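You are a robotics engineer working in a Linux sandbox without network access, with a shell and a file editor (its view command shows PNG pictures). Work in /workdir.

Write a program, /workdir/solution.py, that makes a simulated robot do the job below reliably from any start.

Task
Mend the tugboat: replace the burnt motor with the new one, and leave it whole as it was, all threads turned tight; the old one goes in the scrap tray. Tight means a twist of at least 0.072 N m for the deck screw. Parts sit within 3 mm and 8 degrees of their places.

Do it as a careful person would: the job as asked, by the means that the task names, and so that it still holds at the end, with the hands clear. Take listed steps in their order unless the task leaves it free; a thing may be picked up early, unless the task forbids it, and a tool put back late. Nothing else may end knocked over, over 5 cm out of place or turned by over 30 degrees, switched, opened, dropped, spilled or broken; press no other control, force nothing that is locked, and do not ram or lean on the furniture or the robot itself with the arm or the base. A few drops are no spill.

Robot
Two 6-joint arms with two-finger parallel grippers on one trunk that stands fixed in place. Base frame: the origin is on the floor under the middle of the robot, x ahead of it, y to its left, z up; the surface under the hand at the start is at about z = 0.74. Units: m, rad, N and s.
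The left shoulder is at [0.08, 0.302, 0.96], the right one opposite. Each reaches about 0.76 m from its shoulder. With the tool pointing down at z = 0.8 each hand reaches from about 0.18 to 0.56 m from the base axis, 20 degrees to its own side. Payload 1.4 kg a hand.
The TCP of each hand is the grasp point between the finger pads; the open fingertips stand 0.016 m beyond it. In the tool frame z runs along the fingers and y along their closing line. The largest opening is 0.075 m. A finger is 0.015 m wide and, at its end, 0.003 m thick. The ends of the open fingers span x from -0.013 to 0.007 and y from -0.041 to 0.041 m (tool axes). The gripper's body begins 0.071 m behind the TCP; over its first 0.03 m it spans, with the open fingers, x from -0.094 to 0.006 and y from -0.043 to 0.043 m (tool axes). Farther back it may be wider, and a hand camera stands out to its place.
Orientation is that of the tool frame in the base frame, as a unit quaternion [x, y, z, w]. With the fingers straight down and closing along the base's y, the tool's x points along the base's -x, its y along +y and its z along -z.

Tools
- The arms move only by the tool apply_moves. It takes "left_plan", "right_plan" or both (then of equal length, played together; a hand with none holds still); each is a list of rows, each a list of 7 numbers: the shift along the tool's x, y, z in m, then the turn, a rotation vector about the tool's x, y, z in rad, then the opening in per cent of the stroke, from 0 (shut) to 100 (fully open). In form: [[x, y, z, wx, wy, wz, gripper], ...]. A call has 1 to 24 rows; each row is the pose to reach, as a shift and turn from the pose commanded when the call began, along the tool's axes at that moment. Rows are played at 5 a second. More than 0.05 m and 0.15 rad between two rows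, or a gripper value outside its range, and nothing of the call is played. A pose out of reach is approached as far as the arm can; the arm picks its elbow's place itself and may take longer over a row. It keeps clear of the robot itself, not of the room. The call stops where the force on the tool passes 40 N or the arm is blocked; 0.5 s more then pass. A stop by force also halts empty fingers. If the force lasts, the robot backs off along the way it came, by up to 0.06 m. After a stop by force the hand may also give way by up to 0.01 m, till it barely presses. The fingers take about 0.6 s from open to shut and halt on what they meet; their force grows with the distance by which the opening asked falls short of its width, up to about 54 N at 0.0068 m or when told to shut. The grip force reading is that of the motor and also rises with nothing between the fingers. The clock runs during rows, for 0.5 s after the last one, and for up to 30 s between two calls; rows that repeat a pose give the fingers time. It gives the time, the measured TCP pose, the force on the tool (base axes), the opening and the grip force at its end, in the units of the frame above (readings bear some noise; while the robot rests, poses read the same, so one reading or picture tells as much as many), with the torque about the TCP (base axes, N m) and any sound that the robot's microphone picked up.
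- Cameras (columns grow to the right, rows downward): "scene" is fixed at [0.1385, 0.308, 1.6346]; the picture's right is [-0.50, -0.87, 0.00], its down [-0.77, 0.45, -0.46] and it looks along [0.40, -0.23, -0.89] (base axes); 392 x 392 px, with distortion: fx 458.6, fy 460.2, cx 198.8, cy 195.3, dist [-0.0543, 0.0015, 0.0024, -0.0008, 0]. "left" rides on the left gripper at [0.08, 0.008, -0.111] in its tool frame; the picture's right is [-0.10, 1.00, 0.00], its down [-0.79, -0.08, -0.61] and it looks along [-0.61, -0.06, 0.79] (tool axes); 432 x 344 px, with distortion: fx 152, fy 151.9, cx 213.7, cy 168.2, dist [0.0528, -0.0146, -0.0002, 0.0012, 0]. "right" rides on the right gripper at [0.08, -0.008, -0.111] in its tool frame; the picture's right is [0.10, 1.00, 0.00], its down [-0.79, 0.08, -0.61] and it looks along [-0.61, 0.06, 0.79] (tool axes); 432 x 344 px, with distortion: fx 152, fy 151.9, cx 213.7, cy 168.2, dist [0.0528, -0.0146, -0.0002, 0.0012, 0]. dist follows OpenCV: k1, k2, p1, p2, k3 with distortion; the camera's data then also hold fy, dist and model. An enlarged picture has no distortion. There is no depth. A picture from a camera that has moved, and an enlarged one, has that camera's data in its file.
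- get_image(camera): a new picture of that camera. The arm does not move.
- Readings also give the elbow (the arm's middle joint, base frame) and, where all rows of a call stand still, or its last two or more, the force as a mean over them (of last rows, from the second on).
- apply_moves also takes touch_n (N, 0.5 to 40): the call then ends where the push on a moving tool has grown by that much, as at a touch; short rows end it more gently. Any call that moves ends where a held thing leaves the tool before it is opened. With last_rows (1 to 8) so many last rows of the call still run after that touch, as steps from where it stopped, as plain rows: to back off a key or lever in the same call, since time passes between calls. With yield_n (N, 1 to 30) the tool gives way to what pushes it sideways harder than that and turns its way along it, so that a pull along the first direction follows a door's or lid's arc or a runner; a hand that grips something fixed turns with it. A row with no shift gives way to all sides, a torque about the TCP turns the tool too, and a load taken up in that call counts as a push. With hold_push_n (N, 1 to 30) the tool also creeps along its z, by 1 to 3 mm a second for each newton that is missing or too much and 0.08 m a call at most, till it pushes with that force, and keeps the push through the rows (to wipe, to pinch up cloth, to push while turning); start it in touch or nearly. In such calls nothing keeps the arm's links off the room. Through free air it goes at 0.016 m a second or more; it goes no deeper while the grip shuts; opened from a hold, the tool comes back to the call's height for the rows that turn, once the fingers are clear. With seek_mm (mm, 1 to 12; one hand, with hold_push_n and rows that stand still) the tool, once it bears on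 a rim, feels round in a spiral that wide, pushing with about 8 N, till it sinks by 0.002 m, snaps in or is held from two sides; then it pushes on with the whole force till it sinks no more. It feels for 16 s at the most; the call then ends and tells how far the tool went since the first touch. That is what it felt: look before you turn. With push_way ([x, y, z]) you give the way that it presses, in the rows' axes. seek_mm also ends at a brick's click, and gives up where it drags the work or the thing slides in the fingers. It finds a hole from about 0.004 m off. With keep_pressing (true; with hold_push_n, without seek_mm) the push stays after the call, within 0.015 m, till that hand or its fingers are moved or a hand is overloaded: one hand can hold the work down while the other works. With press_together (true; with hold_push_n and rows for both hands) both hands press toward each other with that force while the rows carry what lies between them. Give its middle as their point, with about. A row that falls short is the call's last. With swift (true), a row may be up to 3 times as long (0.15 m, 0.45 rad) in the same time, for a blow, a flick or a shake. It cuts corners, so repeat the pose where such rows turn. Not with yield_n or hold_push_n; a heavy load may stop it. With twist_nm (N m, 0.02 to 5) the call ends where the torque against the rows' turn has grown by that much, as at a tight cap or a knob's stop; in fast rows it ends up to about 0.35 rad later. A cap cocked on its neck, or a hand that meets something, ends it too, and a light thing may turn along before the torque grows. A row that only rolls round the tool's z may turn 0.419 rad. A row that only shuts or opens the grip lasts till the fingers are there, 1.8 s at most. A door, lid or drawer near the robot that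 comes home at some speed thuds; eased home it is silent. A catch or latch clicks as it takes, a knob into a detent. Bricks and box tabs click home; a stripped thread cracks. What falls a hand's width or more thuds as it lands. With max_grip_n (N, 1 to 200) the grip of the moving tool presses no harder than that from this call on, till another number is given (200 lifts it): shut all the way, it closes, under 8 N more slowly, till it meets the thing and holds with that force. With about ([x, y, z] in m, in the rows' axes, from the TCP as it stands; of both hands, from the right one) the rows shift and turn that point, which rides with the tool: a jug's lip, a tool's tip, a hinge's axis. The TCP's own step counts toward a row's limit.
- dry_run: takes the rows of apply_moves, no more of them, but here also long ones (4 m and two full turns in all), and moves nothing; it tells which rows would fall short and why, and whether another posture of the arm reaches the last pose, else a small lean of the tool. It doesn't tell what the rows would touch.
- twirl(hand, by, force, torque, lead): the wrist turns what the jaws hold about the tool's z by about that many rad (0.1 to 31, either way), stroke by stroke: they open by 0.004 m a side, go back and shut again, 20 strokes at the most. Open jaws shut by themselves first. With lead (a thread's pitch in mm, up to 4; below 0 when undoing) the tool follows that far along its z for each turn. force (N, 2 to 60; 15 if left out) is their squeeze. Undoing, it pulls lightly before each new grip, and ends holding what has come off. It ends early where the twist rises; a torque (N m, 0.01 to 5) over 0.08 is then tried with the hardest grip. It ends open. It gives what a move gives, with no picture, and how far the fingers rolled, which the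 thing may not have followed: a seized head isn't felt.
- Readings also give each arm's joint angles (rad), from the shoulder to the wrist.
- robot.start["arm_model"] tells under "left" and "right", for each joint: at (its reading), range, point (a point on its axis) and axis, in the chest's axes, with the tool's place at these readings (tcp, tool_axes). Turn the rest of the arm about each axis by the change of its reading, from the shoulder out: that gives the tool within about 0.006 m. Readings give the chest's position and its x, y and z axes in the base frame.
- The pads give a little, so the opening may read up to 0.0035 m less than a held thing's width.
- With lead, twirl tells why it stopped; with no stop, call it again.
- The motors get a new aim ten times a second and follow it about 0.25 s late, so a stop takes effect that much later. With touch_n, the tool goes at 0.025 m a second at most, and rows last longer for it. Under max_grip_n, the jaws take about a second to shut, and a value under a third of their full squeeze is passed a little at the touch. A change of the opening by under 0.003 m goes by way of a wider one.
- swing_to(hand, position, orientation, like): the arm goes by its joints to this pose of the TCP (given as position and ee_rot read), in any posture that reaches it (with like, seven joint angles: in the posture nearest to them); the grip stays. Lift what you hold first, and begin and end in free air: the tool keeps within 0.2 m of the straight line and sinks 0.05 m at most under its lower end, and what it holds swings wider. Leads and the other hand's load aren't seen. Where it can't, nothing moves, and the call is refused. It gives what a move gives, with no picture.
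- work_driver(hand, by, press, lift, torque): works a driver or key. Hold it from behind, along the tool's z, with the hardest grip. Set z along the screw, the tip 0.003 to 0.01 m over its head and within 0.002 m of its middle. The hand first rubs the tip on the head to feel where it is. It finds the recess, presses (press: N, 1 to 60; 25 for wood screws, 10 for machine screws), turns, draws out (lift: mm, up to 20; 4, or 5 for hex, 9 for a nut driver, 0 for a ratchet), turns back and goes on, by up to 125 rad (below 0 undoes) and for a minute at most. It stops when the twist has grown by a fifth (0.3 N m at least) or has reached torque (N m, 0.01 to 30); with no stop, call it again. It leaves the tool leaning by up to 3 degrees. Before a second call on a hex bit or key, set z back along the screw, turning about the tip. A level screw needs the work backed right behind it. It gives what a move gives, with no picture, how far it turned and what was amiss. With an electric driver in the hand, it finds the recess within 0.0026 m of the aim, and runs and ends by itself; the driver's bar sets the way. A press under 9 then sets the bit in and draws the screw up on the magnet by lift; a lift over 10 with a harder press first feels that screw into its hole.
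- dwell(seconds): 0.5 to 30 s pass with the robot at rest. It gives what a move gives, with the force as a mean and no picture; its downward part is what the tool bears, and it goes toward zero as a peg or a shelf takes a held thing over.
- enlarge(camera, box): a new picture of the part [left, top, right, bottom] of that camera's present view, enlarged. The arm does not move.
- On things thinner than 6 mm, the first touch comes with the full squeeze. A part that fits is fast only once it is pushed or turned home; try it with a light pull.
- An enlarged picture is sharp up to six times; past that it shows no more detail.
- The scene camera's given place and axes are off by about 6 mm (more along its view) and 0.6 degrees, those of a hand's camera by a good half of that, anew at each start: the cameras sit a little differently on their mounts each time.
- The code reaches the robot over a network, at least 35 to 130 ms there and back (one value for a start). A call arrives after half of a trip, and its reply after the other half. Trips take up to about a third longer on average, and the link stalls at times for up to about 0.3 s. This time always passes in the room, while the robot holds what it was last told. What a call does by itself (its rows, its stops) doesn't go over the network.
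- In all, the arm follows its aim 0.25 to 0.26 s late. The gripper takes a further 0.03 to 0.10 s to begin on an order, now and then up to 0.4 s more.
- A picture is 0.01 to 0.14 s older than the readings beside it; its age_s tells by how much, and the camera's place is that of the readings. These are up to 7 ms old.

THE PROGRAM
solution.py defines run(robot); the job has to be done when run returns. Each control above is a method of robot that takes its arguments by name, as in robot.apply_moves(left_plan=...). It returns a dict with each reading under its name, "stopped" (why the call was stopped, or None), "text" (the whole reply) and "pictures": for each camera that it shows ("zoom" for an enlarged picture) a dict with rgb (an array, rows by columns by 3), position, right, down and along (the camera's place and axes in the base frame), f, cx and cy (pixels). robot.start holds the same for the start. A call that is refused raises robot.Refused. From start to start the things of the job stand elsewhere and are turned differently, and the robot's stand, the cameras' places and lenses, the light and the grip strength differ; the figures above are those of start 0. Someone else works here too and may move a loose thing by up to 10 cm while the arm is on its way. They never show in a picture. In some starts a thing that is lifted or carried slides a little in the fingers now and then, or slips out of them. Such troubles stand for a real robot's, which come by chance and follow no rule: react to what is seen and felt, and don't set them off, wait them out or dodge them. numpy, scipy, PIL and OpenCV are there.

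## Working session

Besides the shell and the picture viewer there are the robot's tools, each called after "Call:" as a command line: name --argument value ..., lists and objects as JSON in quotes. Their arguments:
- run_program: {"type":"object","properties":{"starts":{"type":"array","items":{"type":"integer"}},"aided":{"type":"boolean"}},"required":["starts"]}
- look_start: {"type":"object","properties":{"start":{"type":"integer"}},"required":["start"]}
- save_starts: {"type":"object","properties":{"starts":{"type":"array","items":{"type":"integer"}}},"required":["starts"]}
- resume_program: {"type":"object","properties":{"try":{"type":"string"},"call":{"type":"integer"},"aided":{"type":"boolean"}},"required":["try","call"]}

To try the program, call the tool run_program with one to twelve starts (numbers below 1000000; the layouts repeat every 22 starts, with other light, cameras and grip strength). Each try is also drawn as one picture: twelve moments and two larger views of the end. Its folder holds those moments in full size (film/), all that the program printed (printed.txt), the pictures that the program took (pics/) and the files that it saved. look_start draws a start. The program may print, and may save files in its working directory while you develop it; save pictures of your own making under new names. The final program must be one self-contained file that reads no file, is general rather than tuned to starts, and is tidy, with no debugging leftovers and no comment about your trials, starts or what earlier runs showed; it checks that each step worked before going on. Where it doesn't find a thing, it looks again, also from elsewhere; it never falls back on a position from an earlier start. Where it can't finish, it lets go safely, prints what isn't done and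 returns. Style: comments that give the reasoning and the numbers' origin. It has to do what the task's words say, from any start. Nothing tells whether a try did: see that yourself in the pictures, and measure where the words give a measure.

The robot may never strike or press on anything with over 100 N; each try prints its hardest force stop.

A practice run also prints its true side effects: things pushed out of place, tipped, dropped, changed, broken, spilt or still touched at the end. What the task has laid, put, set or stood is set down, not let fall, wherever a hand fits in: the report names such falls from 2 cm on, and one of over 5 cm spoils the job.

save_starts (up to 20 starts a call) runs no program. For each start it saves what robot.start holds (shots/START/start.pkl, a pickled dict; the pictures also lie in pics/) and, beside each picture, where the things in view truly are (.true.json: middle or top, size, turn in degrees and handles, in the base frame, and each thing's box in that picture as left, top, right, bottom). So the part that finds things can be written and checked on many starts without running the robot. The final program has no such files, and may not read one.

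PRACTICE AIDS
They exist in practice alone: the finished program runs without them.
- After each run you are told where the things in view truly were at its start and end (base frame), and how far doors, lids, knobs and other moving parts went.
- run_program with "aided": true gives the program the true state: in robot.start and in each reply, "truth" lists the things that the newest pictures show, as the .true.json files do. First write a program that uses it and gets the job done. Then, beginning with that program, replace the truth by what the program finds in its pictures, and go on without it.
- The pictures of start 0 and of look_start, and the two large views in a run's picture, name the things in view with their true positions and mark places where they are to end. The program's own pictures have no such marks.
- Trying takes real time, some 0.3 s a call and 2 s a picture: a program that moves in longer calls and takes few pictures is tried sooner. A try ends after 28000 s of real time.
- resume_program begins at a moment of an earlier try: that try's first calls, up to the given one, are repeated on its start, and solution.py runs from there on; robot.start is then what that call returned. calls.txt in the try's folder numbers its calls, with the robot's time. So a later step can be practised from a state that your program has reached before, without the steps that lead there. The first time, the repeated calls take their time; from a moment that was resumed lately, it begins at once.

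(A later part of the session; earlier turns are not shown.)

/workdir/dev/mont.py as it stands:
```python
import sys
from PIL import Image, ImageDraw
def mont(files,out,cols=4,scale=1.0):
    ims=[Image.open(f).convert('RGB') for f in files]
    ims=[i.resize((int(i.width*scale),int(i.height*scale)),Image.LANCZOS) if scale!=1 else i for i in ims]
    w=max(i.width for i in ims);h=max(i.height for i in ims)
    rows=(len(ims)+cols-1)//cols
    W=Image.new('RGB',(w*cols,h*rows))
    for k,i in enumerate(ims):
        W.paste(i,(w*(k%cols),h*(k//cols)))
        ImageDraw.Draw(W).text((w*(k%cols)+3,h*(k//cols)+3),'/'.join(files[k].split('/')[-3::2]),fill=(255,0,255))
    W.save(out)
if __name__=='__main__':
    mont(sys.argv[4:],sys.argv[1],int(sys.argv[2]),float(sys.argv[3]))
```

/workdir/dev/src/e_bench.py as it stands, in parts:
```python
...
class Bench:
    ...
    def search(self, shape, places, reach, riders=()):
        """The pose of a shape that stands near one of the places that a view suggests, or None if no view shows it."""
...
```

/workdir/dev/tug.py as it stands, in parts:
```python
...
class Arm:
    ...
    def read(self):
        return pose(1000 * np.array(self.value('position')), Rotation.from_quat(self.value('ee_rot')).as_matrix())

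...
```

```bash
cd /workdir/runs; python3 /workdir/dev/mont.py /workdir/dev/a.png 3 .8 049_start27/v056.jpg 049_start29/v014.jpg 049_start29/v016.jpg 049_start29/v152.jpg 049_start29/v153.jpg 049_start29/v139.jpg; sed -n 1071,1074p 049_start29/log.txt; sed -n 88,93p 049_start29/log.txt | cut -c1-150;  grep -B3 "NOTE head" 049_start29/log.txt | grep -A1 "v[0-9]" | cut -c1-130
```

```text
   load (1.4 6.1 38.7 | 105.6 101.4 -40.5)
   T@828 wheelhouse [-95.  30.  31.] yaw -91.0 tilt 24 [ 5. 57.]
   T@828 tugboat hull [ 1.  0. 35.] yaw -89.0 tilt 0 [ 8. 63.]
#829 put_on wheelhouse True
      v18 121/136 169/188 cam (1.0 -1.1 0.1 | -0.2 -0.3 0.1) body (1.0 0.5 -0.0 | -0.1 -0.0 0.4)
   #57 move left tip [11.  71.2 68.9] off (-1.0 1.5 -0.1 | 0.3 0.2 0.1) F [-3.4  0.9  3.1] M [-0.03, 0.08, 0.0] gap 20.2 ff 0.1
      v19 50/50 121/138 cam (0.7 -0.5 -0.5 | -0.1 -0.2 0.0) body (1.0 0.8 0.0 | -0.1 -0.0 0.5)
      v20 28/29 cam (-0.0 -0.0 -0.0 | -0.0 0.0 -0.0) body (10.1 71.0 56.9 | -0.1 -0.0 0.5)
   #60 NOTE head aft 0.97 [ 9.5 69.6 57.5] left tip [14.4 70.5 61.7] off (2.3 -1.9 -1.8 | 0.0 -0.4 -0.8) F [ 1.8 -0.3  0.6] M [-0.05, 0.01, -0.06] gap
   T@59 deck screw [10. 71. 49.] yaw -90.0 tilt 0 [44. 55.]
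      v19 50/50 121/138 cam (0.7 -0.5 -0.5 | -0.1 -0.2 0.0) body (1.0 0.8 0.0 | -0.1 -0.0 0.5)
      v20 28/29 cam (-0.0 -0.0 -0.0 | -0.0 0.0 -0.0) body (10.1 71.0 56.9 | -0.1 -0.0 0.5)
   #60 NOTE head aft 0.97 [ 9.5 69.6 57.5] left tip [14.4 70.5 61.7] off (2.3 -1.9 -1.8 | 0.0 -0.4 -0.8) F [ 1.8 -0.3  0.6] M [-0.
--
      v25 50/51 130/143 cam (0.1 0.0 0.5 | 0.0 -0.1 -0.0) body (0.5 -0.6 0.0 | -0.0 -0.0 1.2)
      v26 14/29 cam (0.0 -0.0 0.0 | 0.0 -0.0 -0.0) body (9.9 72.4 57.0 | -0.0 -0.0 1.2)
   #132 NOTE head aft 0.48 [ 8.7 70.3 59.9] left tip [ 7.6 72.8 67.8] off (-2.3 0.7 3.3 | 0.4 0.1 -1.1) F [-0.7 -0.5  2.1] M [0.06
--
      v28 52/53 123/142 cam (-0.5 -1.0 -0.2 | -0.1 0.0 0.0) body (0.5 -0.7 0.0 | -0.1 -0.0 1.8)
      v29 14/29 cam (0.0 0.0 0.0 | 0.0 -0.0 -0.0) body (9.3 72.3 57.0 | -0.1 -0.0 1.8)
   #161 NOTE head aft 0.48 [ 8.7 70.3 59.8] left tip [ 5.8 70.3 64.3] off (-2.7 -0.5 0.5 | 0.3 0.6 -0.9) F [-3.2  2.5  1.1] M [-0.
--
      v31 51/52 122/141 cam (0.1 -0.3 0.1 | -0.0 -0.1 0.2) body (0.4 0.0 0.0 | -0.1 -0.0 1.8)
      v32 12/29 cam (0.0 0.0 0.0 | 0.0 -0.0 -0.0) body (9.1 73.4 56.9 | -0.1 -0.0 1.8)
   #195 NOTE head aft 0.41 [ 8.5 70.5 60. ] left tip [ 4.3 72.8 64.5] off (-4.7 0.8 0.5 | 0.3 0.6 -1.0) F [1.2 0.3 1.9] M [0.01, 0
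--
      v35 51/52 126/144 cam (-0.1 -0.5 0.2 | -0.1 -0.0 0.1) body (0.4 0.9 -0.0 | -0.1 -0.0 1.8)
      v36 15/29 cam (0.0 -0.0 0.0 | 0.0 -0.0 -0.0) body (9.3 74.5 56.9 | -0.1 -0.0 1.8)
   #225 NOTE head aft 0.52 [ 8.5 70.5 60.3] left tip [ 6.9 73.5 67.3] off (-2.1 0.7 3.2 | -0.0 -0.0 -1.1) F [-0.1 -0.4  3. ] M [-0
--
      v38 126/134 144/162 cam (0.3 -0.1 -0.6 | -0.1 0.1 -0.2) body (0.4 0.7 0.0 | -0.1 -0.0 1.7)
      v39 26/29 cam (-0.0 -0.0 -0.0 | -0.0 0.0 0.0) body (-3.7 -35.7 57.1 | -0.1 -0.0 1.7)
   #232 NOTE head fore 0.9 [ -4.7 -36.3  56.7] left tip [  0.7 -35.7  65.1] off (1.2 -2.0 1.2 | -0.4 -0.3 -1.0) F [-8.8  8.7  0.2]
--
      v45 122/134 125/152 cam (-1.5 -0.2 -1.4 | -0.0 0.6 -0.7) body (0.3 -0.9 -0.1 | -0.1 -0.0 0.9)
      v46 23/28 cam (0.0 0.0 -0.0 | 0.0 0.0 0.0) body (-1.3 -35.1 57.0 | -0.1 -0.0 0.9)
   #330 NOTE head fore 0.82 [ -5.  -35.   58.9] left tip [ -5.8 -32.2  61.8] off (-2.9 2.2 -1.1 | 0.6 0.4 -0.7) F [ 6.5 -4.6  1.6]
--
      v49 125/134 122/150 cam (-1.4 -0.6 -0.9 | -0.0 0.4 -0.5) body (0.2 -0.9 -0.1 | -0.1 -0.0 0.9)
      v50 24/28 cam (-0.0 -0.0 -0.0 | -0.0 0.0 0.0) body (-2.4 -34.8 57.0 | -0.1 -0.0 0.9)
   #375 NOTE head fore 0.86 [ -5.1 -34.4  58.3] left tip [ -6.1 -32.2  62.8] off (-2.5 3.4 -0.7 | 0.4 0.2 -0.7) F [ 2.8 -2.9  0.5]
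--
      v53 125/133 130/163 cam (0.2 -0.2 -0.5 | -0.2 0.1 0.1) body (-0.5 0.1 -0.1 | -0.1 -0.0 -0.2)
      v54 20/28 cam (-0.0 0.0 -0.0 | 0.0 0.0 0.0) body (-1.5 -34.2 57.0 | -0.1 -0.0 -0.2)
   #430 NOTE head fore 0.71 [ -4.8 -35.6  59.7] left tip [ -2.6 -36.4  66.5] off (-0.9 -1.1 2.6 | 0.0 -0.1 -0.4) F [-7.4  6.3  0.3
--
      v126 50/50 120/137 cam (0.1 0.1 0.0 | 0.0 -0.0 0.0) body (-0.9 1.2 0.2 | -0.1 0.1 -2.5)
      v127 28/29 cam (0.0 -0.0 -0.0 | -0.0 0.0 -0.0) body (10.1 70.1 57.1 | -0.1 0.1 -2.5)
   #695 NOTE head aft 0.97 [ 8.7 70.3 55.8] left tip [14.  73.2 64.1] off (0.8 0.1 -0.0 | -0.1 -0.1 -0.0) F [-3.8  1.4  2.5] M [-0
--
      v134 124/134 123/141 cam (0.1 0.2 -0.0 | -0.0 0.0 0.0) body (0.4 -0.8 0.1 | -0.2 0.1 1.0)
      v135 24/28 cam (-0.0 -0.0 -0.0 | -0.0 0.0 -0.0) body (-5.1 -36.9 57.2 | -0.2 0.1 1.0)
   #792 NOTE head fore 0.86 [ -4.8 -35.7  55.9] left tip [ -2.6 -32.7  63.2] off (-1.1 1.2 -1.4 | 0.3 0.2 -0.1) F [ 3.3 -2.2  0.1]
```

View /workdir/dev/a.png

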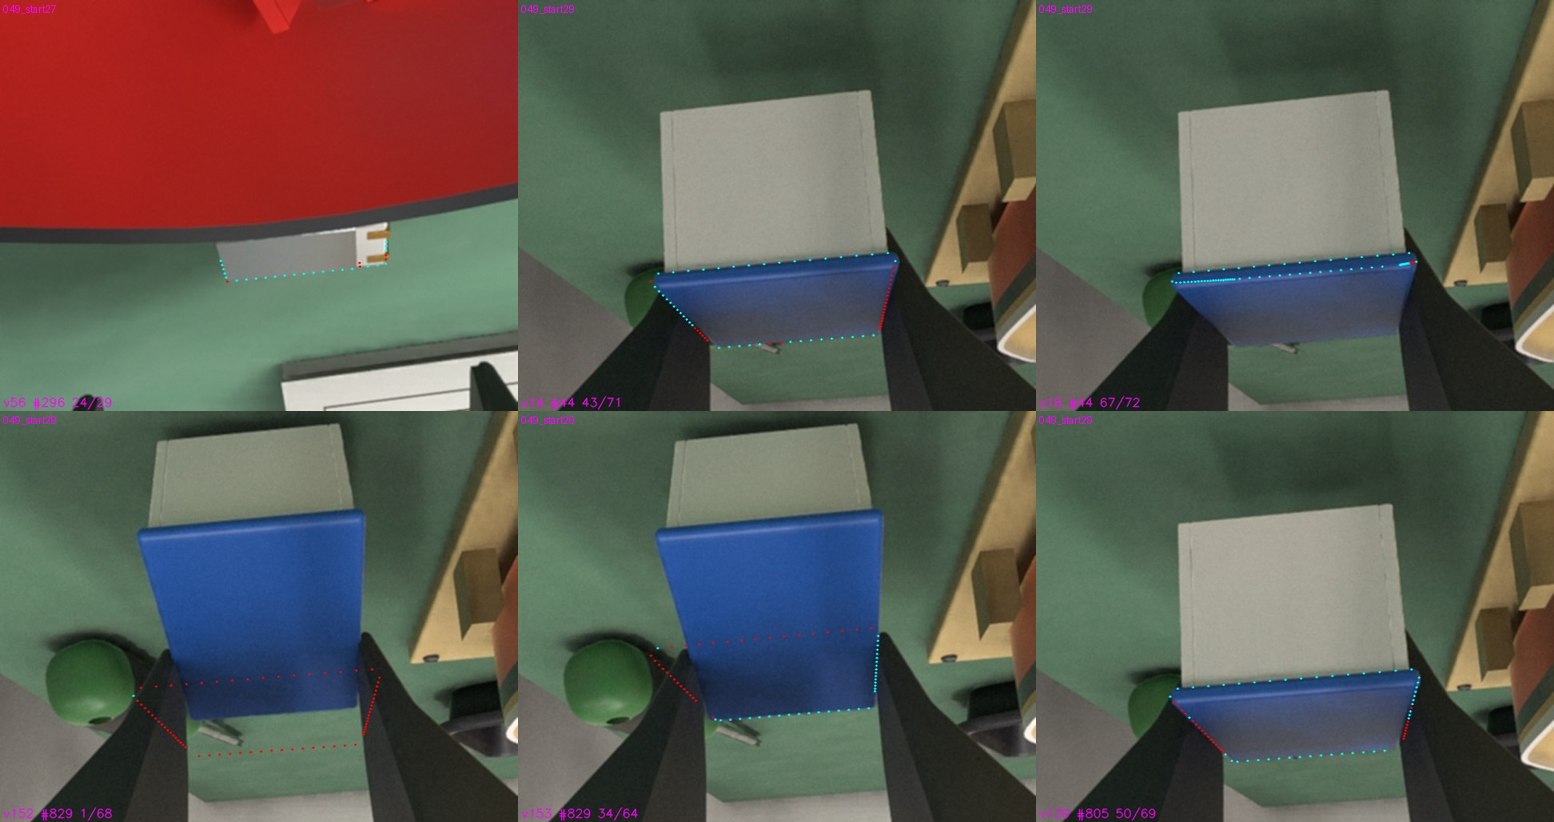

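```bash
cd /workdir/dev; cat > stats.py <<'E'
import sys,re,glob
run=sys.argv[1]; what=sys.argv[2:] or ['head','twist','load','seat','laid','other']
for d in sorted(glob.glob(f'/workdir/runs/{run}_start*'),key=lambda s:int(s.split('start')[1])):
    L=open(d+'/log.txt').read().split('\n'); S=d.split('start')[1]; step=0; H=[];TW={};LD=[];SE=[];LA=[];O=[]
    for i,l in enumerate(L):
        if l.startswith('====='): step=int(l.split()[1])
        m=re.search(r'NOTE head (\w+) ([\d.]+) \[(.*?)\]',l)
        if m: H.append(f"{'u' if step<5 else 't'}{m[1][0]}{float(m[3].split()[2]):.1f}({m[2][1:]})")
        m=re.search(r'NOTE turned (\w+) ([\d.]+) (-?[\d.]+)',l)
        if m: TW.setdefault(step,[]).append(float(m[3]) if float(m[2]) else None)
        m=re.search(r'#(\d+) NOTE load ([a-z ]+) ([\d.]+) \((.*?)\)',l)
        if m:
            v=[float(x) for x in m[4].replace('|','').split()]
            tilt=re.search(r'tilt (\d+)',next((x for x in L[i+1:i+5] if 'T@' in x and m[2] in x),'tilt 99'))[1]
            if max(map(abs,v[:3]))>2.5 or max(map(abs,v[3:]))>5 or float(m[3])<.6 or 5<int(tilt)<99: LD.append(f'#{m[1]} {m[2]} {m[3]} ({m[4]}) true tilt {tilt}')
        m=re.search(r'#(\d+) NOTE (seat|pressed) ([a-z ]+) (\(.*?\)|False)',l)
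        if m: SE.append(f'{m[2][0]}:{m[3][:5]}{m[4]}')
        m=re.search(r'NOTE laid ([a-z ]+?) left',l)
        if m:
            k=re.search(r'(left|right) tip \[(.*?)\].*F \[(.*?)\]',L[i-1]); LA.append(f'{m[1][:5]} z{k[2].split()[2]} F{k[3].split()[2]}')
        if re.search(r'heard: (?!pop|snap)|stopped|out of reach|While|left the|LOC .* False',l): O.append(l.strip()[:110])
    print(S,end=' ')
    if 'head' in what: print(*H)
    if 'twist' in what: print('   n',[len(v) for v in TW.values()],'missed',sum(v.count(None) for v in TW.values()),*[TW[k][-7:] for k in (10,11) if k in TW])
    if 'load' in what: [print('   ',x) for x in LD]
    if 'seat' in what: print('   ',*SE)
    if 'laid' in what: print('   ',*LA,sep='; ')
    if 'other' in what: [print('   ',x) for x in O[:8]]
E
python3 stats.py 049 head twist
```

```text
22 ua56.4(.0) ua60.3(.59) uf55.2(.97) uf59.1(.76) ta56.2(.0) tf55.4(.9)
   n [13, 13, 15, 14] missed 0 [0.06, 0.06, 0.07, 0.06, 0.08, 0.23, 0.12] [0.06, 0.08, 0.07, 0.09, 0.06, 0.29, 0.15]
23 ua56.0(.86) ua59.9(.52) uf54.8(.86) uf58.6(.64) ta56.3(.86) tf55.0(.86)
   n [13, 13, 15, 14] missed 1 [0.13, 0.08, 0.11, 0.1, 0.29, None, 0.08] [0.07, 0.08, 0.08, 0.05, 0.05, 0.3, 0.16]
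24 ua56.6(.0) ua60.4(.52) uf55.7(.9) uf60.5(.72) ta56.5(.0) tf56.8(.93)
   n [13, 15, 14, 14] missed 0 [0.08, 0.09, 0.05, 0.09, 0.1, 0.26, -0.04] [0.08, 0.06, 0.13, 0.07, 0.09, 0.33, 0.13]
25 ua56.7(.0) ua60.6(.45) uf55.0(.86) uf59.1(.0) ta56.4(.97) tf55.9(.86)
   n [13, 14, 14, 14] missed 0 [0.07, 0.08, 0.08, 0.06, 0.05, 0.23, 0.24] [0.08, 0.06, 0.08, 0.1, 0.05, 0.23, 0.21]
26 ua56.9(.0) ua59.9(.62) uf55.2(.93) uf59.0(.76) ta56.5(.0) tf54.9(.93)
   n [13, 13, 14, 14] missed 0 [0.07, 0.08, 0.08, 0.14, 0.08, 0.28, 0.23] [0.05, 0.09, 0.06, 0.07, 0.08, 0.27, 0.24]
27 ua55.9(.0) ua60.0(.48) uf54.6(.93) uf59.1(.9)
   n [13, 13] missed 0
28 ua56.1(.0) ua60.4(.62) uf57.4(.93) uf60.7(.66) ta57.9(.97) tf55.1(.93)
   n [13, 16, 15, 15] missed 0 [0.11, 0.09, 0.09, 0.06, 0.15, 0.34, 0.3] [0.06, 0.1, 0.1, 0.04, 0.03, 0.19, 0.22]Traceback (most recent call last):
  File "/workdir/dev/stats.py", line 20, in <module>
    k=re.search(r'(left|right) tip \[(.*?)\].*F \[(.*?)\]',L[i-1]); LA.append(f'{m[1][:5]} z{k[2].split()[2]} F{k[3].split()[2]}')
                                                                                             ~^^^
TypeError: 'NoneType' object is not subscriptable
```

```bash
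cd /workdir/dev; python3 stats.py 049 load other laid
```

```text
22     #297 burnt motor 0.85 (-0.5 -0.2 0.3 | 0.2 0.3 0.6) true tilt 23
    #331 new motor 0.55 (0.1 -0.0 -1.0 | 0.0 1.0 -0.3) true tilt 1
    #346 clip 0.71 (0.6 -0.0 1.3 | -0.1 6.3 0.4) true tilt 1
    #349 clip 0.7 (-0.5 -0.0 0.8 | 0.2 1.5 0.3) true tilt 7
   ; wheel z15.3 F12.3; deck z21.6 F20.3; clip z5.3 F17.; burnt z13.8 F7.2
23     #307 burnt motor 0.85 (0.1 -0.1 -0.1 | 0.4 -0.3 0.4) true tilt 22
    #363 new motor 0.57 (0.8 0.0 -0.6 | -0.5 0.1 -0.5) true tilt 0
    #378 clip 0.78 (0.3 0.0 1.1 | -0.1 6.2 -0.6) true tilt 1
    #381 clip 0.74 (-0.7 -0.1 0.7 | 0.1 1.7 -0.4) true tilt 6
   ; wheel z14.6 F11.2; deck z20.1 F19.2; clip z5.5 F15.; burnt z1.4 F8.1; burnt z16.4 F6.8; new m z4.5 F9.
24     #313 burnt motor 0.84 (-0.1 -0.0 -0.6 | 0.1 0.9 -0.1) true tilt 23
    #347 new motor 0.58 (-0.2 0.1 -0.7 | -0.6 -0.3 0.2) true tilt 0
   ; wheel z13.8 F8.7; deck z21.8 F15.6; clip z8.3 F8.9; burnt z2.9 F18.9; burnt z16.8 F4.
    #481 ! stopped in row 20 (left hand): the held thing left the tool; the commanded pose is now the measured one
25     #337 burnt motor 0.89 (0.0 -0.3 -0.7 | 0.2 -0.8 0.4) true tilt 22
    #359 new motor 0.52 (-0.3 0.4 0.2 | 2.9 -0.1 1.8) true tilt 0
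    #362 new motor 0.49 (-6.3 0.5 7.5 | 0.1 -4.9 -0.3) true tilt 1
   ; wheel z15. F11.; deck z20.5 F15.5; clip z7.1 F9.; burnt z1.6 F8.7; burnt z13.7 F8.2; new m z59.6 F1.2
    #361 ! right hand out of reach, approached as far as the arm can: row 23 (row 23: the arm would meet the robot
    #365 ! right hand out of reach, approached as far as the arm can: row 1 (row 1: the arm would meet the robot's
    #366 ! right hand out of reach, approached as far as the arm can: row 1 (row 1: the arm would meet the robot's
    #367 ! right hand out of reach, approached as far as the arm can: row 2 (row 2: the arm would meet the robot's
    #368 ! right hand out of reach, approached as far as the arm can: row 1 (row 1: the arm would meet the robot's
    #369 ! right hand out of reach, approached as far as the arm can: row 1 (row 1: the arm would meet the robot's
    #370 ! right hand out of reach, approached as far as the arm can: row 2 (row 2: the arm would meet the robot's
    #371 ! right hand out of reach, approached as far as the arm can: row 1 (row 1: the arm would meet the robot's
26     #319 burnt motor 0.79 (0.1 -0.2 -0.8 | 0.6 -0.1 -0.1) true tilt 22
   ; wheel z15.6 F7.7; deck z20.4 F14.4; clip z7. F9.2; burnt z1.5 F17.2; burnt z20.8 F7.1
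27     #284 burnt motor 0.83 (-0.1 -0.2 0.9 | 0.0 0.2 0.5) true tilt 23
   ; wheel z14.9 F10.6; deck z20.2 F14.9; clip z8.3 F9.4; burnt z12.8 F8.
    LOC new motor False (95.1 -73.9 7.5 | 0.0 0.0 164.4) T@295 [ 94. -75.   8.] yaw -196.0 tilt 0 unsure 1.1 elbow
    LOC new motor False (96.1 -74.8 7.5 | 0.0 0.0 165.5) T@317 [ 94. -75.   8.] yaw -196.0 tilt 0 unsure 1.3 elbow
    LOC new motor False (96.3 -75.0 7.5 | 0.0 0.0 165.5) T@340 [ 94. -75.   8.] yaw -196.0 tilt 0 unsure 1.3 elbow
    LOC new motor False (96.9 -75.2 7.5 | 0.0 0.0 165.4) T@362 [ 94. -75.   8.] yaw -196.0 tilt 0 unsure 1.3 elbow
    LOC new motor False (96.4 -75.0 7.5 | 0.0 0.0 165.6) T@385 [ 94. -75.   8.] yaw -196.0 tilt 0 unsure 1.3 elbow
    LOC new motor False (96.1 -74.9 7.5 | 0.0 0.0 165.4) T@407 [ 94. -75.   8.] yaw -196.0 tilt 0 unsure 1.3 elbow
    LOC new motor False (96.3 -75.0 7.5 | 0.0 0.0 165.4) T@429 [ 94. -75.   8.] yaw -196.0 tilt 0 unsure 1.0 elbow
    LOC new motor False (96.0 -74.8 7.5 | 0.0 0.0 165.5) T@451 [ 94. -75.   8.] yaw -196.0 tilt 0 unsure 1.3 elbow
28     #273 clip 0.73 (-5.6 -0.7 0.8 | -0.2 -12.7 -0.6) true tilt 1
    #276 clip 0.85 (-4.4 -0.2 -0.6 | 0.8 -12.5 -0.8) true tilt 13
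    #320 burnt motor 0.88 (-0.4 -0.3 -0.2 | 0.4 0.0 0.6) true tilt 23
   ; wheel z15.8 F10.3; deck z22.2 F9.9; clip z11.2 F8.9; burnt z2. F14.8; burnt z12.7 F6.4Traceback (most recent call last):
  File "/workdir/dev/stats.py", line 20, in <module>
    k=re.search(r'(left|right) tip \[(.*?)\].*F \[(.*?)\]',L[i-1]); LA.append(f'{m[1][:5]} z{k[2].split()[2]} F{k[3].split()[2]}')
                                                                                             ~^^^
TypeError: 'NoneType' object is not subscriptable
```

```bash
cd /workdir/dev; python3 - <<'E'
s=open('stats.py').read()
s=s.replace("""k=re.search(r'(left|right) tip \\[(.*?)\\].*F \\[(.*?)\\]',L[i-1]);""","""k=re.search(r'(left|right) tip \\[(.*?)\\].*F \\[(.*?)\\]',L[i-1] if ' move ' in L[i-1] else l);""")
open('stats.py','w').write(s)
E
python3 stats.py 049 head twist load other laid | awk '/^29/{f=1} f' | cut -c1-230; cd ../runs/049_start24; awk '/#47[0-9]/{f=1} f' log.txt | head -60 | cut -c1-200
```

```text
29 ua57.5(.97) ua59.9(.48) ua59.8(.48) ua60.0(.41) ua60.3(.52) uf56.7(.9) uf58.9(.82) uf58.3(.86) uf59.7(.71) ta55.8(.97) tf55.9(.86)
   n [29, 36, 14, 17] missed 0 [0.07, 0.09, 0.07, 0.13, 0.1, 0.3, 0.26] [0.09, 0.12, 0.12, 0.11, 0.12, 0.2, 0.23]
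    #44 wheelhouse 0.93 (12.8 0.3 -3.3 | -1.1 16.6 -1.6) true tilt 1
    #500 burnt motor 0.74 (-5.4 -0.2 4.0 | -0.2 -1.6 0.6) true tilt 1
    #523 burnt motor 0.79 (-0.5 -0.2 -1.1 | 0.4 0.6 0.3) true tilt 23
    #808 wheelhouse 0.91 (12.0 0.3 -2.6 | -0.6 16.1 -0.7) true tilt 1
    #810 wheelhouse 0.68 (-0.2 -0.4 -0.8 | 0.0 -0.9 -0.2) true tilt 16
    #829 wheelhouse 0.53 (2.1 -0.9 11.3 | -1.8 1.1 -1.6) true tilt 24
    #832 wheelhouse 0.52 (2.2 -0.8 11.3 | -1.9 0.2 -1.8) true tilt 25
    #834 wheelhouse 0.51 (2.3 -0.9 11.4 | -1.8 0.2 -1.5) true tilt 24
    #838 wheelhouse 0.51 (6.8 -0.3 12.0 | -1.0 -20.0 -0.2) true tilt 24
    #855 wheelhouse 0.93 (12.2 -0.6 -2.8 | 0.4 15.9 0.3) true tilt 0
    #858 wheelhouse 0.77 (-0.1 0.1 -0.9 | -0.5 -0.8 -0.6) true tilt 16
    #877 wheelhouse 0.73 (9.6 -1.0 -3.0 | 1.4 14.9 2.0) true tilt 0
   ; wheel z25. F5.5; deck z20.9 F10.5; clip z5.8 F12.6; burnt z3.7 F9.5; burnt z14.8 F4.7; wheel z14.7 F12.7; wheel z30.5 F13.1
30 ua56.4(.0) ua60.3(.55) uf55.4(.97) uf59.4(.86) ta56.5(.0) tf54.3(.97)
   n [13, 13, 14, 17] missed 0 [0.09, 0.11, 0.09, 0.12, 0.15, 0.24, 0.27] [0.11, 0.16, 0.15, 0.18, 0.19, 0.28, 0.25]
    #309 burnt motor 0.89 (-0.4 0.0 -0.8 | -0.4 0.9 -0.5) true tilt 23
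    #343 new motor 0.53 (-0.2 0.0 -0.9 | -0.2 0.9 0.2) true tilt 0
   ; wheel z14.1 F13.3; deck z20.4 F16.9; clip z9.9 F5.8; burnt z1.4 F24.1; burnt z17.8 F6.8
31 ua57.0(.0) ua60.5(.62) uf55.4(.97) uf58.9(.79) ta56.4(.0) tf55.6(.93)
   n [13, 13, 14, 14] missed 0 [0.12, 0.04, 0.08, 0.11, 0.1, 0.29, 0.23] [0.09, 0.08, 0.05, 0.13, 0.08, 0.34, -0.08]
    #310 burnt motor 0.91 (-0.3 -0.1 -0.2 | 0.1 0.3 0.2) true tilt 22
    #345 new motor 0.57 (-0.1 -0.1 -0.2 | 0.4 0.5 -0.5) true tilt 0
   ; wheel z13.6 F16.9; deck z20.3 F11.1; clip z8.5 F17.1; burnt z1.4 F13.4; burnt z16.9 F8.2
    #561 ! stopped in row 14 (left hand): the held thing left the tool; the commanded pose is now the measured one
32 ua56.2(.0) ua60.8(.54) uf55.3(.9) uf58.3(.86) ta57.5(.0) tf54.3(.93)
   n [14, 15, 14, 15] missed 1 [0.09, 0.08, 0.09, 0.1, 0.08, 0.28, 0.18] [0.09, 0.07, 0.13, 0.1, 0.09, 0.27, 0.28]
    #326 burnt motor 0.82 (-1.2 0.2 -0.4 | -0.7 1.1 -0.9) true tilt 24
    #356 new motor 0.49 (-11.7 -0.7 10.6 | 1.2 -2.8 -1.8) true tilt 1
    #359 new motor 0.49 (-12.4 -0.7 10.6 | 0.4 -1.3 1.6) true tilt 4
    #416 clip 0.8 (-5.0 -0.6 2.1 | 0.2 -11.2 0.4) true tilt 0
    #418 clip 0.8 (-4.4 -0.1 0.9 | 0.3 -12.0 -0.3) true tilt 11
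   ; wheel z14.9 F7.7; deck z19.7 F19.9; clip z9.3 F12.2; burnt z3.8 F8.2; burnt z8.4 F7.; new m z6.1 F10.8; clip z11.6 F10.
    LOC burnt motor False (-93.7 -56.8 7.5 | 0.0 0.0 -30.1) T@310 [ -78. -110.    8.] yaw -25.0 tilt 0 unsure 1.6 
    LOC new motor False (4.6 198.2 7.5 | 0.0 0.0 -89.4) T@369 [ -7. 184.   8.] yaw -87.0 tilt 0 unsure 1.0 elbow 1
33 ua56.3(.0) ua59.9(.45) uf55.1(.9) uf59.6(.79) ta56.9(.0) tf54.1(.9)
   n [13, 13, 15, 33] missed 8 [0.1, 0.12, 0.11, 0.12, 0.19, 0.3, 0.17] [-0.07, -0.11, 0.17, 0.18, 0.19, 0.23, 0.21]
    #306 burnt motor 0.91 (-0.5 -0.1 -0.8 | -0.3 0.4 0.0) true tilt 24
   ; wheel z14.4 F11.3; deck z20.4 F14.6; clip z8.1 F12.8; burnt z1.6 F17.8; burnt z15.4 F8.8
    #561 ! stopped in row 13 (left hand): the held thing left the tool; the commanded pose is now the measured one
    #606 ! stopped in row 9 (left hand): the held thing left the tool; the commanded pose is now the measured one
    #617 ! stopped in row 11 (left hand): the held thing left the tool; the commanded pose is now the measured one
    #622 ! stopped in row 19 (left hand): the held thing left the tool; the commanded pose is now the measured one
    #627 ! stopped in row 11 (left hand): the held thing left the tool; the commanded pose is now the measured one
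    #632 ! stopped in row 12 (left hand): the held thing left the tool; the commanded pose is now the measured one
   #470 NOTE turned aft 148.36 0.1 left tip [ 6.8 67.9 54.4] off (-0.1 -0.6 -0.5 | 0.2 0.3 2.3) F [-9.3  0.   1.6] M [0.07, 0.02, 0.1] gap 7.7 ff 50.7
   T@469 deck screw [ -7. -35.  54.] yaw 54.0 tilt 0 [48. 59.]
   T@469 deck screw [ 8. 71. 50.] yaw 73.0 tilt 0 [44. 55.]
   #471 jaws left tip [ 5.3 68.5 54.4] off (-1.4 0.0 -0.5 | 0.1 0.4 0.5) F [-9.3  2.8  2.3] M [-0.09, -0.02, 0.05] gap 19.5 ff 0.1
      v101 48/49 127/139 cam (0.2 0.4 0.3 | 0.0 -0.1 0.1) body (-0.7 1.0 0.1 | 0.0 0.1 0.8)
   #475 jaws left tip [ 9.4 74.4 55.2] off (0.6 0.8 1.1 | 0.2 -0.3 0.8) F [ 2.3 -1.6  4.5] M [-0.02, 0.06, 0.02] gap 7.7 ff 50.9
   #476 NOTE turned aft 147.49 0.26 left tip [ 9.6 68.7 54.8] off (1.8 0.4 -0.3 | -0.1 -0.0 3.3) F [-6.9  1.   1.4] M [0.0, 0.05, 0.26] gap 7.4 ff 50.9
   T@475 deck screw [ -8. -35.  54.] yaw 52.0 tilt 0 [48. 59.]
   T@475 deck screw [11. 71. 50.] yaw -41.0 tilt 0 [44. 55.]
   #477 jaws left tip [ 7.6 69.  54.7] off (0.1 0.6 -0.5 | -0.0 -0.1 0.7) F [ 7.9 -3.   4.1] M [0.03, -0.02, 0.1] gap 20.5 ff 0.1
   #480 jaws left tip [ 9.  74.  55.4] off (0.2 0.4 1.3 | -0.0 -0.1 0.7) F [-3.8  1.6  3.6] M [0.04, 0.04, 0.0] gap 7.4 ff 50.8
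   #481 ! stopped in row 20 (left hand): the held thing left the tool; the commanded pose is now the measured one
   #481 NOTE turned aft 143.58 -0.04 left tip [10.4 71.4 57. ] off (0.0 0.0 0.0 | 0.0 0.0 0.0) F [ 8.4 -2.   2.2] M [-0.03, 0.12, -0.04] gap 0.0 ff 35.5
   T@480 deck screw [ -5. -37.  53.] yaw 54.0 tilt 0 [48. 59.]
   T@480 deck screw [10. 69. 49.] yaw -40.0 tilt 0 [44. 55.]
   #482 jaws left tip [ 9.4 70.8 57.4] off (-1.0 -0.5 0.4 | -0.2 0.3 1.1) F [-4.8  1.4 -0.4] M [0.02, -0.07, 0.05] gap 19.8 ff 0.0
      v102 48/49 124/134 cam (0.3 0.3 0.4 | -0.1 -0.1 0.2) body (-1.1 0.9 0.1 | 0.0 0.1 -1.4)
      v103 29/29 cam (0.0 -0.0 -0.0 | -0.0 -0.0 -0.0) body (9.9 69.9 57.1 | 0.0 0.1 -1.4)
   #485 NOTE head aft 1.0 [ 9.5 69.7 56.5] left tip [10.9 71.2 63. ] off (1.9 -2.6 -1.5 | -0.4 -0.2 1.3) F [-2.8  1.5  2.6] M [-0.06, -0.03, -0.04] gap 19.8 ff 0.0
   T@484 deck screw [10. 70. 49.] yaw -41.0 tilt 0 [44. 55.]
SNAP 10 at call 486 pics 107 clock 920.5
   T@485 scrap tray [  66. -210.   12.] yaw -10.0 tilt 0 [ 0. 25.]
   T@485 wheelhouse [-93.  37.  16.] yaw -90.0 tilt 0 [ 0. 33.]
   T@485 tugboat hull [-1.  1. 36.] yaw -92.0 tilt 0 [ 8. 63.]
   T@485 boat deck [-1.  1. 65.] yaw -91.0 tilt 0 [44. 86.]
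   T@485 new motor [ 1. 34. 32.] yaw 88.0 tilt 0 [24. 39.]
   T@485 deck screw [10. 71. 49.] yaw -41.0 tilt 0 [44. 55.]
   T@398 motor clip [-1. 29. 33.] yaw -90.0 tilt 0 [24. 42.]
   T@408 burnt motor [  59. -206.   12.] yaw 141.0 tilt 0 [ 4. 19.]
===== 11 tighten the fore screw
#486 tighten fore
#486 .travel left (-9.0 -32.7 105.6 | 44.9 154.2 -7.9) 20
      v104 85/98 166/180 cam (0.9 1.3 -1.1 | 0.2 -0.1 -0.3) body (-1.0 0.9 0.1 | 0.0 0.1 -1.1)
   #489 move left tip [ -4.6 -33.3  68.6] off (-0.4 2.1 -0.5 | 0.5 0.3 0.6) F [-0.4 -0.5  3.5] M [0.14, 0.02, -0.03] gap 19.8 ff 0.0
      v105 122/135 121/121 cam (0.1 -0.3 -0.4 | -0.2 0.0 0.2) body (-1.1 0.6 0.1 | 0.0 0.1 -0.9)
   #493 jaws left tip [ -4.7 -32.5  55.2] off (-0.2 -0.0 -1.3 | 0.0 0.1 0.3) F [ 8.9 -6.3  4. ] M [0.01, 0.1, -0.02] gap 7.7 ff 38.4
   #494 NOTE turned fore 144.5 0.09 left tip [ -8.4 -37.4  54. ] off (-0.9 -0.3 -1.4 | -0.3 0.7 0.8) F [-12.2   3.9   2.4] M [0.15, -0.13, 0.09] gap 7.7 ff 38.4
   T@493 deck screw [ -8. -35.  53.] yaw -92.0 tilt 0 [48. 59.]
   T@493 deck screw [10. 71. 49.] yaw -41.0 tilt 0 [44. 55.]
   #495 jaws left tip [ -9.6 -36.9  53.9] off (-2.0 0.2 -1.4 | -0.2 0.9 0.3) F [ 8.  -4.4  6. ] M [0.13, 0.02, 0.05] gap 19.8 ff 0.0
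   #498 jaws left tip [ -2.3 -31.9  55.1] off (2.1 0.5 -1.1 | -0.1 -0.1 0.4) F [-11.3   7.9  -0.2] M [-0.02, -0.04, -0.03] gap 8.0 ff 39.0
   #499 NOTE turned fore 144.53 0.07 left tip [ -8.5 -37.3  53.9] off (-1.1 -0.3 -1.3 | -0.1 0.4 0.8) F [-1.2 -1.5  5.3] M [0.06, -0.08, 0.07] gap 8.0 ff 39.3
   T@498 deck screw [ -8. -35.  53.] yaw 124.0 tilt 0 [47. 58.]
   T@498 deck screw [11. 71. 49.] yaw -41.0 tilt 0 [44. 55.]
   #500 jaws left tip [ -8.9 -37.2  54.1] off (-1.4 -0.2 -1.1 | -0.0 0.7 0.2) F [-11.9   4.8   1.7] M [-0.02, -0.07, 0.05] gap 19.8 ff 0.0
   #503 jaws left tip [ -3.4 -30.8  54.9] off (1.1 1.6 -1.0 | -0.0 0.1 0.5) F [-11.3   7.4   0.8] M [0.04, -0.07, 0.05] gap 8.0 ff 26.4
   #504 NOTE turned fore 144.75 0.08 left tip [ -8.7 -37.4  53.9] off (-1.3 -0.3 -1.1 | -0.3 0.3 0.8) F [-11.6   3.9   3.1] M [0.07, 0.01, 0.08] gap 8.0 ff 26.5
   T@503 deck screw [ -8. -35.  53.] yaw -21.0 tilt 0 [47. 58.]
   T@503 deck screw [11. 71. 49.] yaw -41.0 tilt 0 [44. 55.]
   #505 jaws left tip [ -8.9 -37.5  53.9] off (-1.4 -0.4 -1.1 | -0.2 0.6 0.4) F [-11.4   4.3   2.1] M [-0.03, -0.04, 0.06] gap 19.8 ff 0.1
   #508 jaws left tip [ -3.7 -31.5  55.2] off (0.7 0.9 -0.4 | -0.1 -0.0 0.5) F [-10.    6.2  -0.3] M [0.05, -0.04, -0.01] gap 8.0 ff 21.6
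   #509 NOTE turned fore 144.84 0.13 left tip [ -8.6 -37.   53.8] off (-1.1 0.1 -1.5 | -0.2 0.5 0.7) F [-10.4   4.1   2.4] M [0.08, -0.09, 0.13] gap 8.0 ff 21.9
   T@508 deck screw [ -8. -35.  52.] yaw -166.0 tilt 0 [47. 58.]
   T@508 deck screw [11. 71. 49.] yaw -41.0 tilt 0 [44. 55.]
   #510 jaws left tip [ -9.8 -37.2  54. ] off (-2.3 -0.2 -1.4 | -0.0 0.7 0.2) F [-10.4   5.3   2.6] M [-0.13, -0.04, 0.02] gap 19.8 ff 0.1
      v106 122/133 115/117 cam (-0.2 -0.1 -0.2 | 0.0 -0.0 -0.0) body (0.2 0.1 0.1 | 0.0 0.1 0.4)
   #514 jaws left tip [ -2.  -31.4  54.9] off (0.3 1.7 -0.4 | 0.0 0.2 0.4) F [-9.2  5.8  1.6] M [0.05, -0.1, 0.05] gap 7.7 ff 39.3
   #516 NOTE turned fore 144.58 0.05 left tip [ -7.2 -37.5  53.7] off (-1.9 0.2 -1.3 | -0.1 0.5 0.8) F [-12.7   3.7   1.2] M [0.12, -0.06, 0.05] gap 7.7 ff 39.7
   T@515 deck screw [ -6. -35.  52.] yaw 51.0 tilt 0 [46. 57.]
   T@515 deck screw [10. 71. 49.] yaw -40.0 tilt 0 [44. 55.]
```

```bash
cd /workdir/runs/049_start25; awk '/===== 7/{f=1} f' log.txt | head -90 | cut -c1-230; grep -n "^36[0-9]\|^ *36[0-9]" calls.txt | cut -c1-300
```

```text
===== 7 put the new motor in
#346 fetch new motor
#346 .pick_up new motor right Grip(yaw -0 pitch 30 skew 0)
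#346 ..travel right (116.7 -272.6 54.9 | 8.7 149.8 -2.3) 52
#346 ...rest left
      v77 0/0 0/0 cam (0.0 0.0 -0.0 | 0.0 -0.0 -0.0) body (0.4 -2.2 0.2 | -0.0 0.0 1.4)
      v78 0/0 0/0 cam (0.0 0.0 -0.0 | 0.0 -0.0 -0.0) body (0.4 -2.2 0.2 | -0.0 0.0 1.4)
      v79 67/95 cam (-0.0 0.0 0.0 | 0.0 -0.0 0.0) body (124.0 -281.5 6.8 | -0.1 0.0 -6.7)
   LOC new motor True (124.5 -277.3 6.8 | 0.0 0.0 -6.7) T@350 [ 124. -273.    8.] yaw -7.0 tilt 0 unsure 2.9 elbow 1.36
   #352 move right tip [ 124.7 -274.3   34.9] off (0.0 1.1 -1.8 | 0.0 0.2 0.3) F [-5.8 -0.4  1.9] M [0.0, 0.08, 0.04] gap 51.7 ff 0.1
   #353 move right tip [ 123.3 -276.8   28.1] off (-1.4 -1.3 -0.6 | 0.0 0.3 0.1) F [0.7 0.6 1.8] M [-0.02, 0.13, 0.05] gap 51.7 ff 0.1
      v80 66/95 cam (0.0 0.0 -0.0 | 0.0 0.0 0.0) body (125.2 -282.2 7.5 | -0.2 -0.0 -7.0)
   LOC new motor True (125.7 -278.1 7.5 | 0.0 0.0 -7.0) T@353 [ 124. -273.    8.] yaw -7.0 tilt 0 unsure 3.1 elbow 1.40
   #355 move right tip [ 128.6 -276.6   21.5] off (2.6 -0.3 2.0 | -0.2 -0.2 0.2) F [3.4 0.2 0.8] M [0.03, 0.1, 0.08] gap 51.7 ff 0.0
   #356 move right tip [ 122.4 -276.6    4.4] off (-3.5 -0.3 -1.1 | -0.1 0.4 -0.0) F [-9.3 -3.1  4. ] M [0.08, -0.09, 0.12] gap 51.7 ff 0.0
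   #357 jaws right tip [ 124.5 -276.2    4.8] off (-1.5 0.1 -0.8 | -0.1 -0.0 -0.2) F [4.  1.3 4.6] M [-0.06, 0.07, 0.06] gap 36.5 ff 13.8
#358 ..check_load right
      v81 48/93 cam (0.0 -0.0 -0.0 | 0.0 0.0 0.0) body (-3.0 -5.6 14.1 | 3.2 -150.0 -3.0)
      v82 48/89 cam (-0.0 0.0 0.0 | -0.0 -0.0 -0.0) body (-4.3 -5.1 15.9 | -0.7 -150.4 0.4)
      v83 50/89 cam (-0.0 0.0 0.0 | -0.0 0.0 -0.0) body (-4.3 -5.1 15.9 | -0.9 -149.8 0.4)
      v84 41/79 cam (0.0 -0.0 -0.0 | 0.0 -0.0 0.0) body (-7.2 -5.4 19.7 | -0.6 -151.8 0.2)
   #359 NOTE load new motor 0.52 (-0.3 0.4 0.2 | 2.9 -0.1 1.8) left tip [-197.7  410.   223.8] off (-0.3 4.0 -0.7 | 0.6 0.4 -0.4) F [-2.  -1.2  0.1] M [0.02, 0.01, -0.01] gap 31.9 ff 0.1
   load (-9.9 4.8 10.9 | -3.2 150.0 3.0)
   T@358 new motor [ 125. -272.   40.] yaw 83.0 tilt 0 [32. 48.]
   T@358 tugboat hull [ 1. -1. 35.] yaw -89.0 tilt 0 [ 8. 63.]
#359 .park right
#359 ..travel right (-183.9 40.8 54.4 | -3.2 150.0 3.0)
   #361 ! right hand out of reach, approached as far as the arm can: row 23 (row 23: the arm would meet the robot's body; short by 0.015 m and 0.0 rad)
#361 ..check_load right
      v85 34/95 cam (0.0 -0.0 0.0 | 0.0 0.0 0.0) body (-3.1 -5.2 13.4 | -0.7 -152.0 -2.1)
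      v86 37/75 cam (-0.0 0.0 0.0 | -0.0 0.0 -0.0) body (-9.0 -5.5 21.3 | -0.6 -154.9 -0.0)
      v87 23/75 cam (0.0 -0.0 0.0 | 0.0 0.0 0.0) body (-12.9 -5.8 22.7 | 0.7 -128.5 0.1)
      v88 36/77 cam (0.0 -0.0 -0.0 | 0.0 -0.0 0.0) body (-7.4 -5.4 18.9 | -0.6 -155.9 0.0)
   #362 NOTE load new motor 0.49 (-6.3 0.5 7.5 | 0.1 -4.9 -0.3) left tip [-197.6  410.   223.7] off (-0.2 4.0 -0.8 | 0.5 0.4 -0.4) F [-1.4 -0.9 -0.2] M [0.0, 0.02, -0.02] gap 31.9 ff 0.1
   load (-17.2 5.6 15.5 | 0.6 154.9 0.0)
   T@361 new motor [-174.   34.   63.] yaw 93.0 tilt 1 [55. 71.]
   T@361 tugboat hull [ 1. -1. 35.] yaw -89.0 tilt 0 [ 8. 63.]
      v89 54/80 67/67 cam (0.4 0.1 -0.6 | 0.0 -0.1 0.0) body (0.9 -2.2 0.2 | -0.0 0.1 1.4)
   #365 ! right hand out of reach, approached as far as the arm can: row 1 (row 1: the arm would meet the robot's body; short by 0.013 m and 0.07 rad)
   #365 move right tip [-172.8   33.9   59.8] off (0.0 0.0 0.0 | 0.0 0.0 0.0) F [ 0.6 -0.3  2.9] M [-0.06, 0.14, 0.11] gap 36.5 ff 13.5
#365 ..lay_down right (-174.0 36.0 7.5 | 0.0 0.0 0.0)
   #366 ! right hand out of reach, approached as far as the arm can: row 1 (row 1: the arm would meet the robot's body; short by 0.011 m and 0.035 rad)
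   #367 ! right hand out of reach, approached as far as the arm can: row 2 (row 2: the arm would meet the robot's body; short by 0.004 m and 0.017 rad)
   #367 move right tip [-174.3   35.    59.9] off (0.0 0.0 0.0 | 0.0 0.0 0.0) F [ 0.7 -0.5  2.6] M [-0.06, 0.1, 0.09] gap 36.5 ff 13.7
   #368 ! right hand out of reach, approached as far as the arm can: row 1 (row 1: the arm would meet the robot's body; short by 0.004 m and 0.017 rad)
   #368 move right tip [-174.4   34.9   59.9] off (0.0 0.0 0.0 | 0.0 0.0 0.0) F [0.  0.2 2.5] M [-0.03, 0.1, 0.09] gap 36.5 ff 13.6
   #369 ! right hand out of reach, approached as far as the arm can: row 1 (row 1: the arm would meet the robot's body; short by 0.004 m and 0.017 rad)
   #369 move right tip [-174.4   34.9   59.7] off (0.0 0.0 0.0 | 0.0 0.0 0.0) F [ 0.7 -1.6  2. ] M [-0.04, 0.06, 0.08] gap 36.5 ff 13.8
   #370 ! right hand out of reach, approached as far as the arm can: row 2 (row 2: the arm would meet the robot's body; short by 0.004 m and 0.0 rad)
   #370 move right tip [-174.4   34.7   59.6] off (0.0 0.0 0.0 | 0.0 0.0 0.0) F [-0.4 -0.9  1.8] M [-0.04, 0.08, 0.08] gap 36.5 ff 13.7
   #371 ! right hand out of reach, approached as far as the arm can: row 1 (row 1: the arm would meet the robot's body; short by 0.004 m and 0.0 rad)
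   #371 move right tip [-174.3   34.8   59.7] off (0.0 0.0 0.0 | 0.0 0.0 0.0) F [-0.6 -0.7  1.8] M [-0.07, 0.11, 0.05] gap 36.5 ff 13.8
   #372 ! right hand out of reach, approached as far as the arm can: row 1 (row 1: the arm would meet the robot's body; short by 0.004 m and 0.017 rad)
   #372 move right tip [-174.4   34.7   59.7] off (0.0 0.0 0.0 | 0.0 0.0 0.0) F [ 0.5 -1.2  2.4] M [-0.04, 0.11, 0.1] gap 36.5 ff 14.0
   #373 ! right hand out of reach, approached as far as the arm can: row 2 (row 2: the arm would meet the robot's body; short by 0.005 m and 0.017 rad)
   #373 move right tip [-174.4   34.8   59.6] off (0.0 0.0 0.0 | 0.0 0.0 0.0) F [ 0.4 -0.6  1.2] M [-0.07, 0.14, 0.09] gap 36.5 ff 13.7
   #373 NOTE laid new motor left tip [-197.5  409.9  223.7] off (-0.1 3.9 -0.8 | 0.5 0.4 -0.4) F [-1.4  0.4  0.5] M [0.02, 0.08, -0.03] gap 31.9 ff 0.0
   #374 jaws right tip [-174.3   34.6   59.6] off (0.1 -0.1 -0.0 | -0.0 -0.0 0.0) F [-0.4 -2.2  1.6] M [-0.04, 0.09, 0.07] gap 52.4 ff 0.0
#375 .pick_up new motor left Grip(yaw -90 pitch 10 skew 0)
#375 ..travel left (-163.8 36.0 55.5 | 118.4 125.3 -10.4) 32
#375 ...rest right
      v90 71/84 90/95 cam (1.7 1.1 0.5 | 0.1 -0.2 0.3) body (1.7 -2.0 0.2 | -0.0 0.1 1.5)
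      v91 84/94 cam (0.0 -0.0 0.0 | -0.0 -0.0 0.0) body (-175.0 27.7 7.4 | 0.1 0.1 3.3)
   LOC new motor True (-175.2 31.9 7.4 | 0.0 0.0 3.3) T@378 [-174.   35.    8.] yaw 3.0 tilt 0 unsure 1.0 elbow 1.95
   #380 move left tip [-173.3   30.1   37.3] off (1.9 -1.1 1.2 | -0.2 -0.0 0.1) F [ 5.4 -4.9 -3.6] M [0.01, 0.1, -0.09] gap 31.9 ff 0.0
   #381 move left tip [-175.8   32.6   26.7] off (-0.6 1.3 -1.4 | 0.2 -0.0 0.3) F [ 0.8 -0.8  1.7] M [-0.02, 0.05, -0.05] gap 31.9 ff 0.1
      v92 87/96 cam (0.0 -0.0 0.0 | -0.0 -0.0 0.0) body (-174.1 27.3 7.2 | 0.2 0.2 3.3)
   LOC new motor True (-174.3 31.5 7.2 | 0.0 0.0 3.3) T@381 [-174.   35.    8.] yaw 3.0 tilt 0 unsure 1.0 elbow 2.01
   #383 move left tip [-175.2   31.6   17.1] off (-0.9 0.8 -0.7 | 0.2 -0.1 0.2) F [-3.   2.6  2. ] M [-0.03, 0.07, 0.01] gap 31.9 ff 0.1
   #384 move left tip [-174.1   29.7    3.8] off (0.2 -1.0 -0.1 | -0.0 -0.2 0.2) F [0.  0.9 2.5] M [0.04, 0.06, -0.01] gap 31.9 ff 0.0
   #385 jaws left tip [-174.    30.1    3.4] off (0.3 -0.6 -0.5 | -0.0 -0.2 0.4) F [-0.5  0.4  2.5] M [-0.01, 0.03, -0.03] gap 19.0 ff 21.4
#386 ..check_load left
      v93 78/83 cam (-0.0 0.0 0.0 | -0.0 -0.0 -0.0) body (-3.3 -0.1 11.7 | -122.0 -121.6 10.0)
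   #387 NOTE load new motor 0.94 (0.2 -0.1 -0.5 | 0.3 -0.1 -0.6) left tip [-172.8   30.    37.4] off (1.4 -0.8 1.5 | -0.0 -0.2 0.2) F [-1.4  0.8 -3.6] M [-0.02, -0.01, 0.02] gap 19.0 ff 21.0
   load (0.0 5.3 11.0 | 122.0 121.6 -10.0)
   T@386 new motor [-174.   34.   42.] yaw 94.0 tilt 0 [34. 50.]
   T@386 tugboat hull [ 1. -1. 35.] yaw -89.0 tilt 0 [ 8. 63.]
#387 put_on new motor True
#387 .travel left (1.0 31.8 87.7 | 120.4 123.2 -10.0)
      v94 77/125 83/88 cam (-1.1 -1.5 -1.0 | 0.1 0.1 -0.2) body (0.9 -1.9 0.2 | -0.0 0.1 1.5)
#389 .check_load left
      v95 73/83 cam (-0.0 0.0 0.0 | -0.0 -0.0 -0.0) body (-3.3 -0.1 11.7 | -122.1 -121.5 9.7)
   #390 NOTE load new motor 0.88 (0.2 -0.1 -0.6 | 0.5 -0.2 -0.6) left tip [ 2.9 26.5 72.7] off (2.8 -1.0 1.3 | -0.2 -0.3 0.1) F [-4.8  2.3  0.9] M [0.09, 0.02, 0.02] gap 19.0 ff 21.1
   load (0.0 5.3 10.9 | 122.1 121.5 -9.7)
   T@389 new motor [ 2. 31. 77.] yaw 91.0 tilt 1 [69. 84.]
   T@389 tugboat hull [ 1. -1. 35.] yaw -89.0 tilt 0 [ 8. 63.]
      v96 75/110 66/70 cam (0.0 0.7 -0.1 | 0.1 0.0 0.0) body (0.7 -2.0 0.2 | -0.0 0.1 1.4)
   #393 move left tip [-0.7 28.1 45.3] off (-0.9 -1.1 -0.1 | 0.1 0.0 -0.1) F [-1.6  2.   2.1] M [0.02, 0.1, 0.05] gap 19.0 ff 21.4
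   #394 move left tip [-1.1 28.6 39.3] off (-1.2 -0.6 -1.1 | 0.1 0.1 -0.3) F [-4.5  3.1  2.7] M [0.05, 0.01, 0.06] gap 19.0 ff 21.3
   #395 move left tip [ 0.  29.9 34.2] off (-0.2 0.7 -0.2 | -0.0 -0.2 -0.1) F [-6.7  2.5  1.9] M [0.13, 0.02, 0.04] gap 19.0 ff 21.6
360:360 677.5 s apply_moves
361:361 682.7 s apply_moves
362:362 682.7 s enlarge
363:363 683.4 s enlarge
364:364 684.0 s enlarge
365:365 685.4 s apply_moves
366:366 686.2 s apply_moves
367:367 687.2 s apply_moves
368:368 688.0 s apply_moves
369:369 688.8 s apply_moves
```

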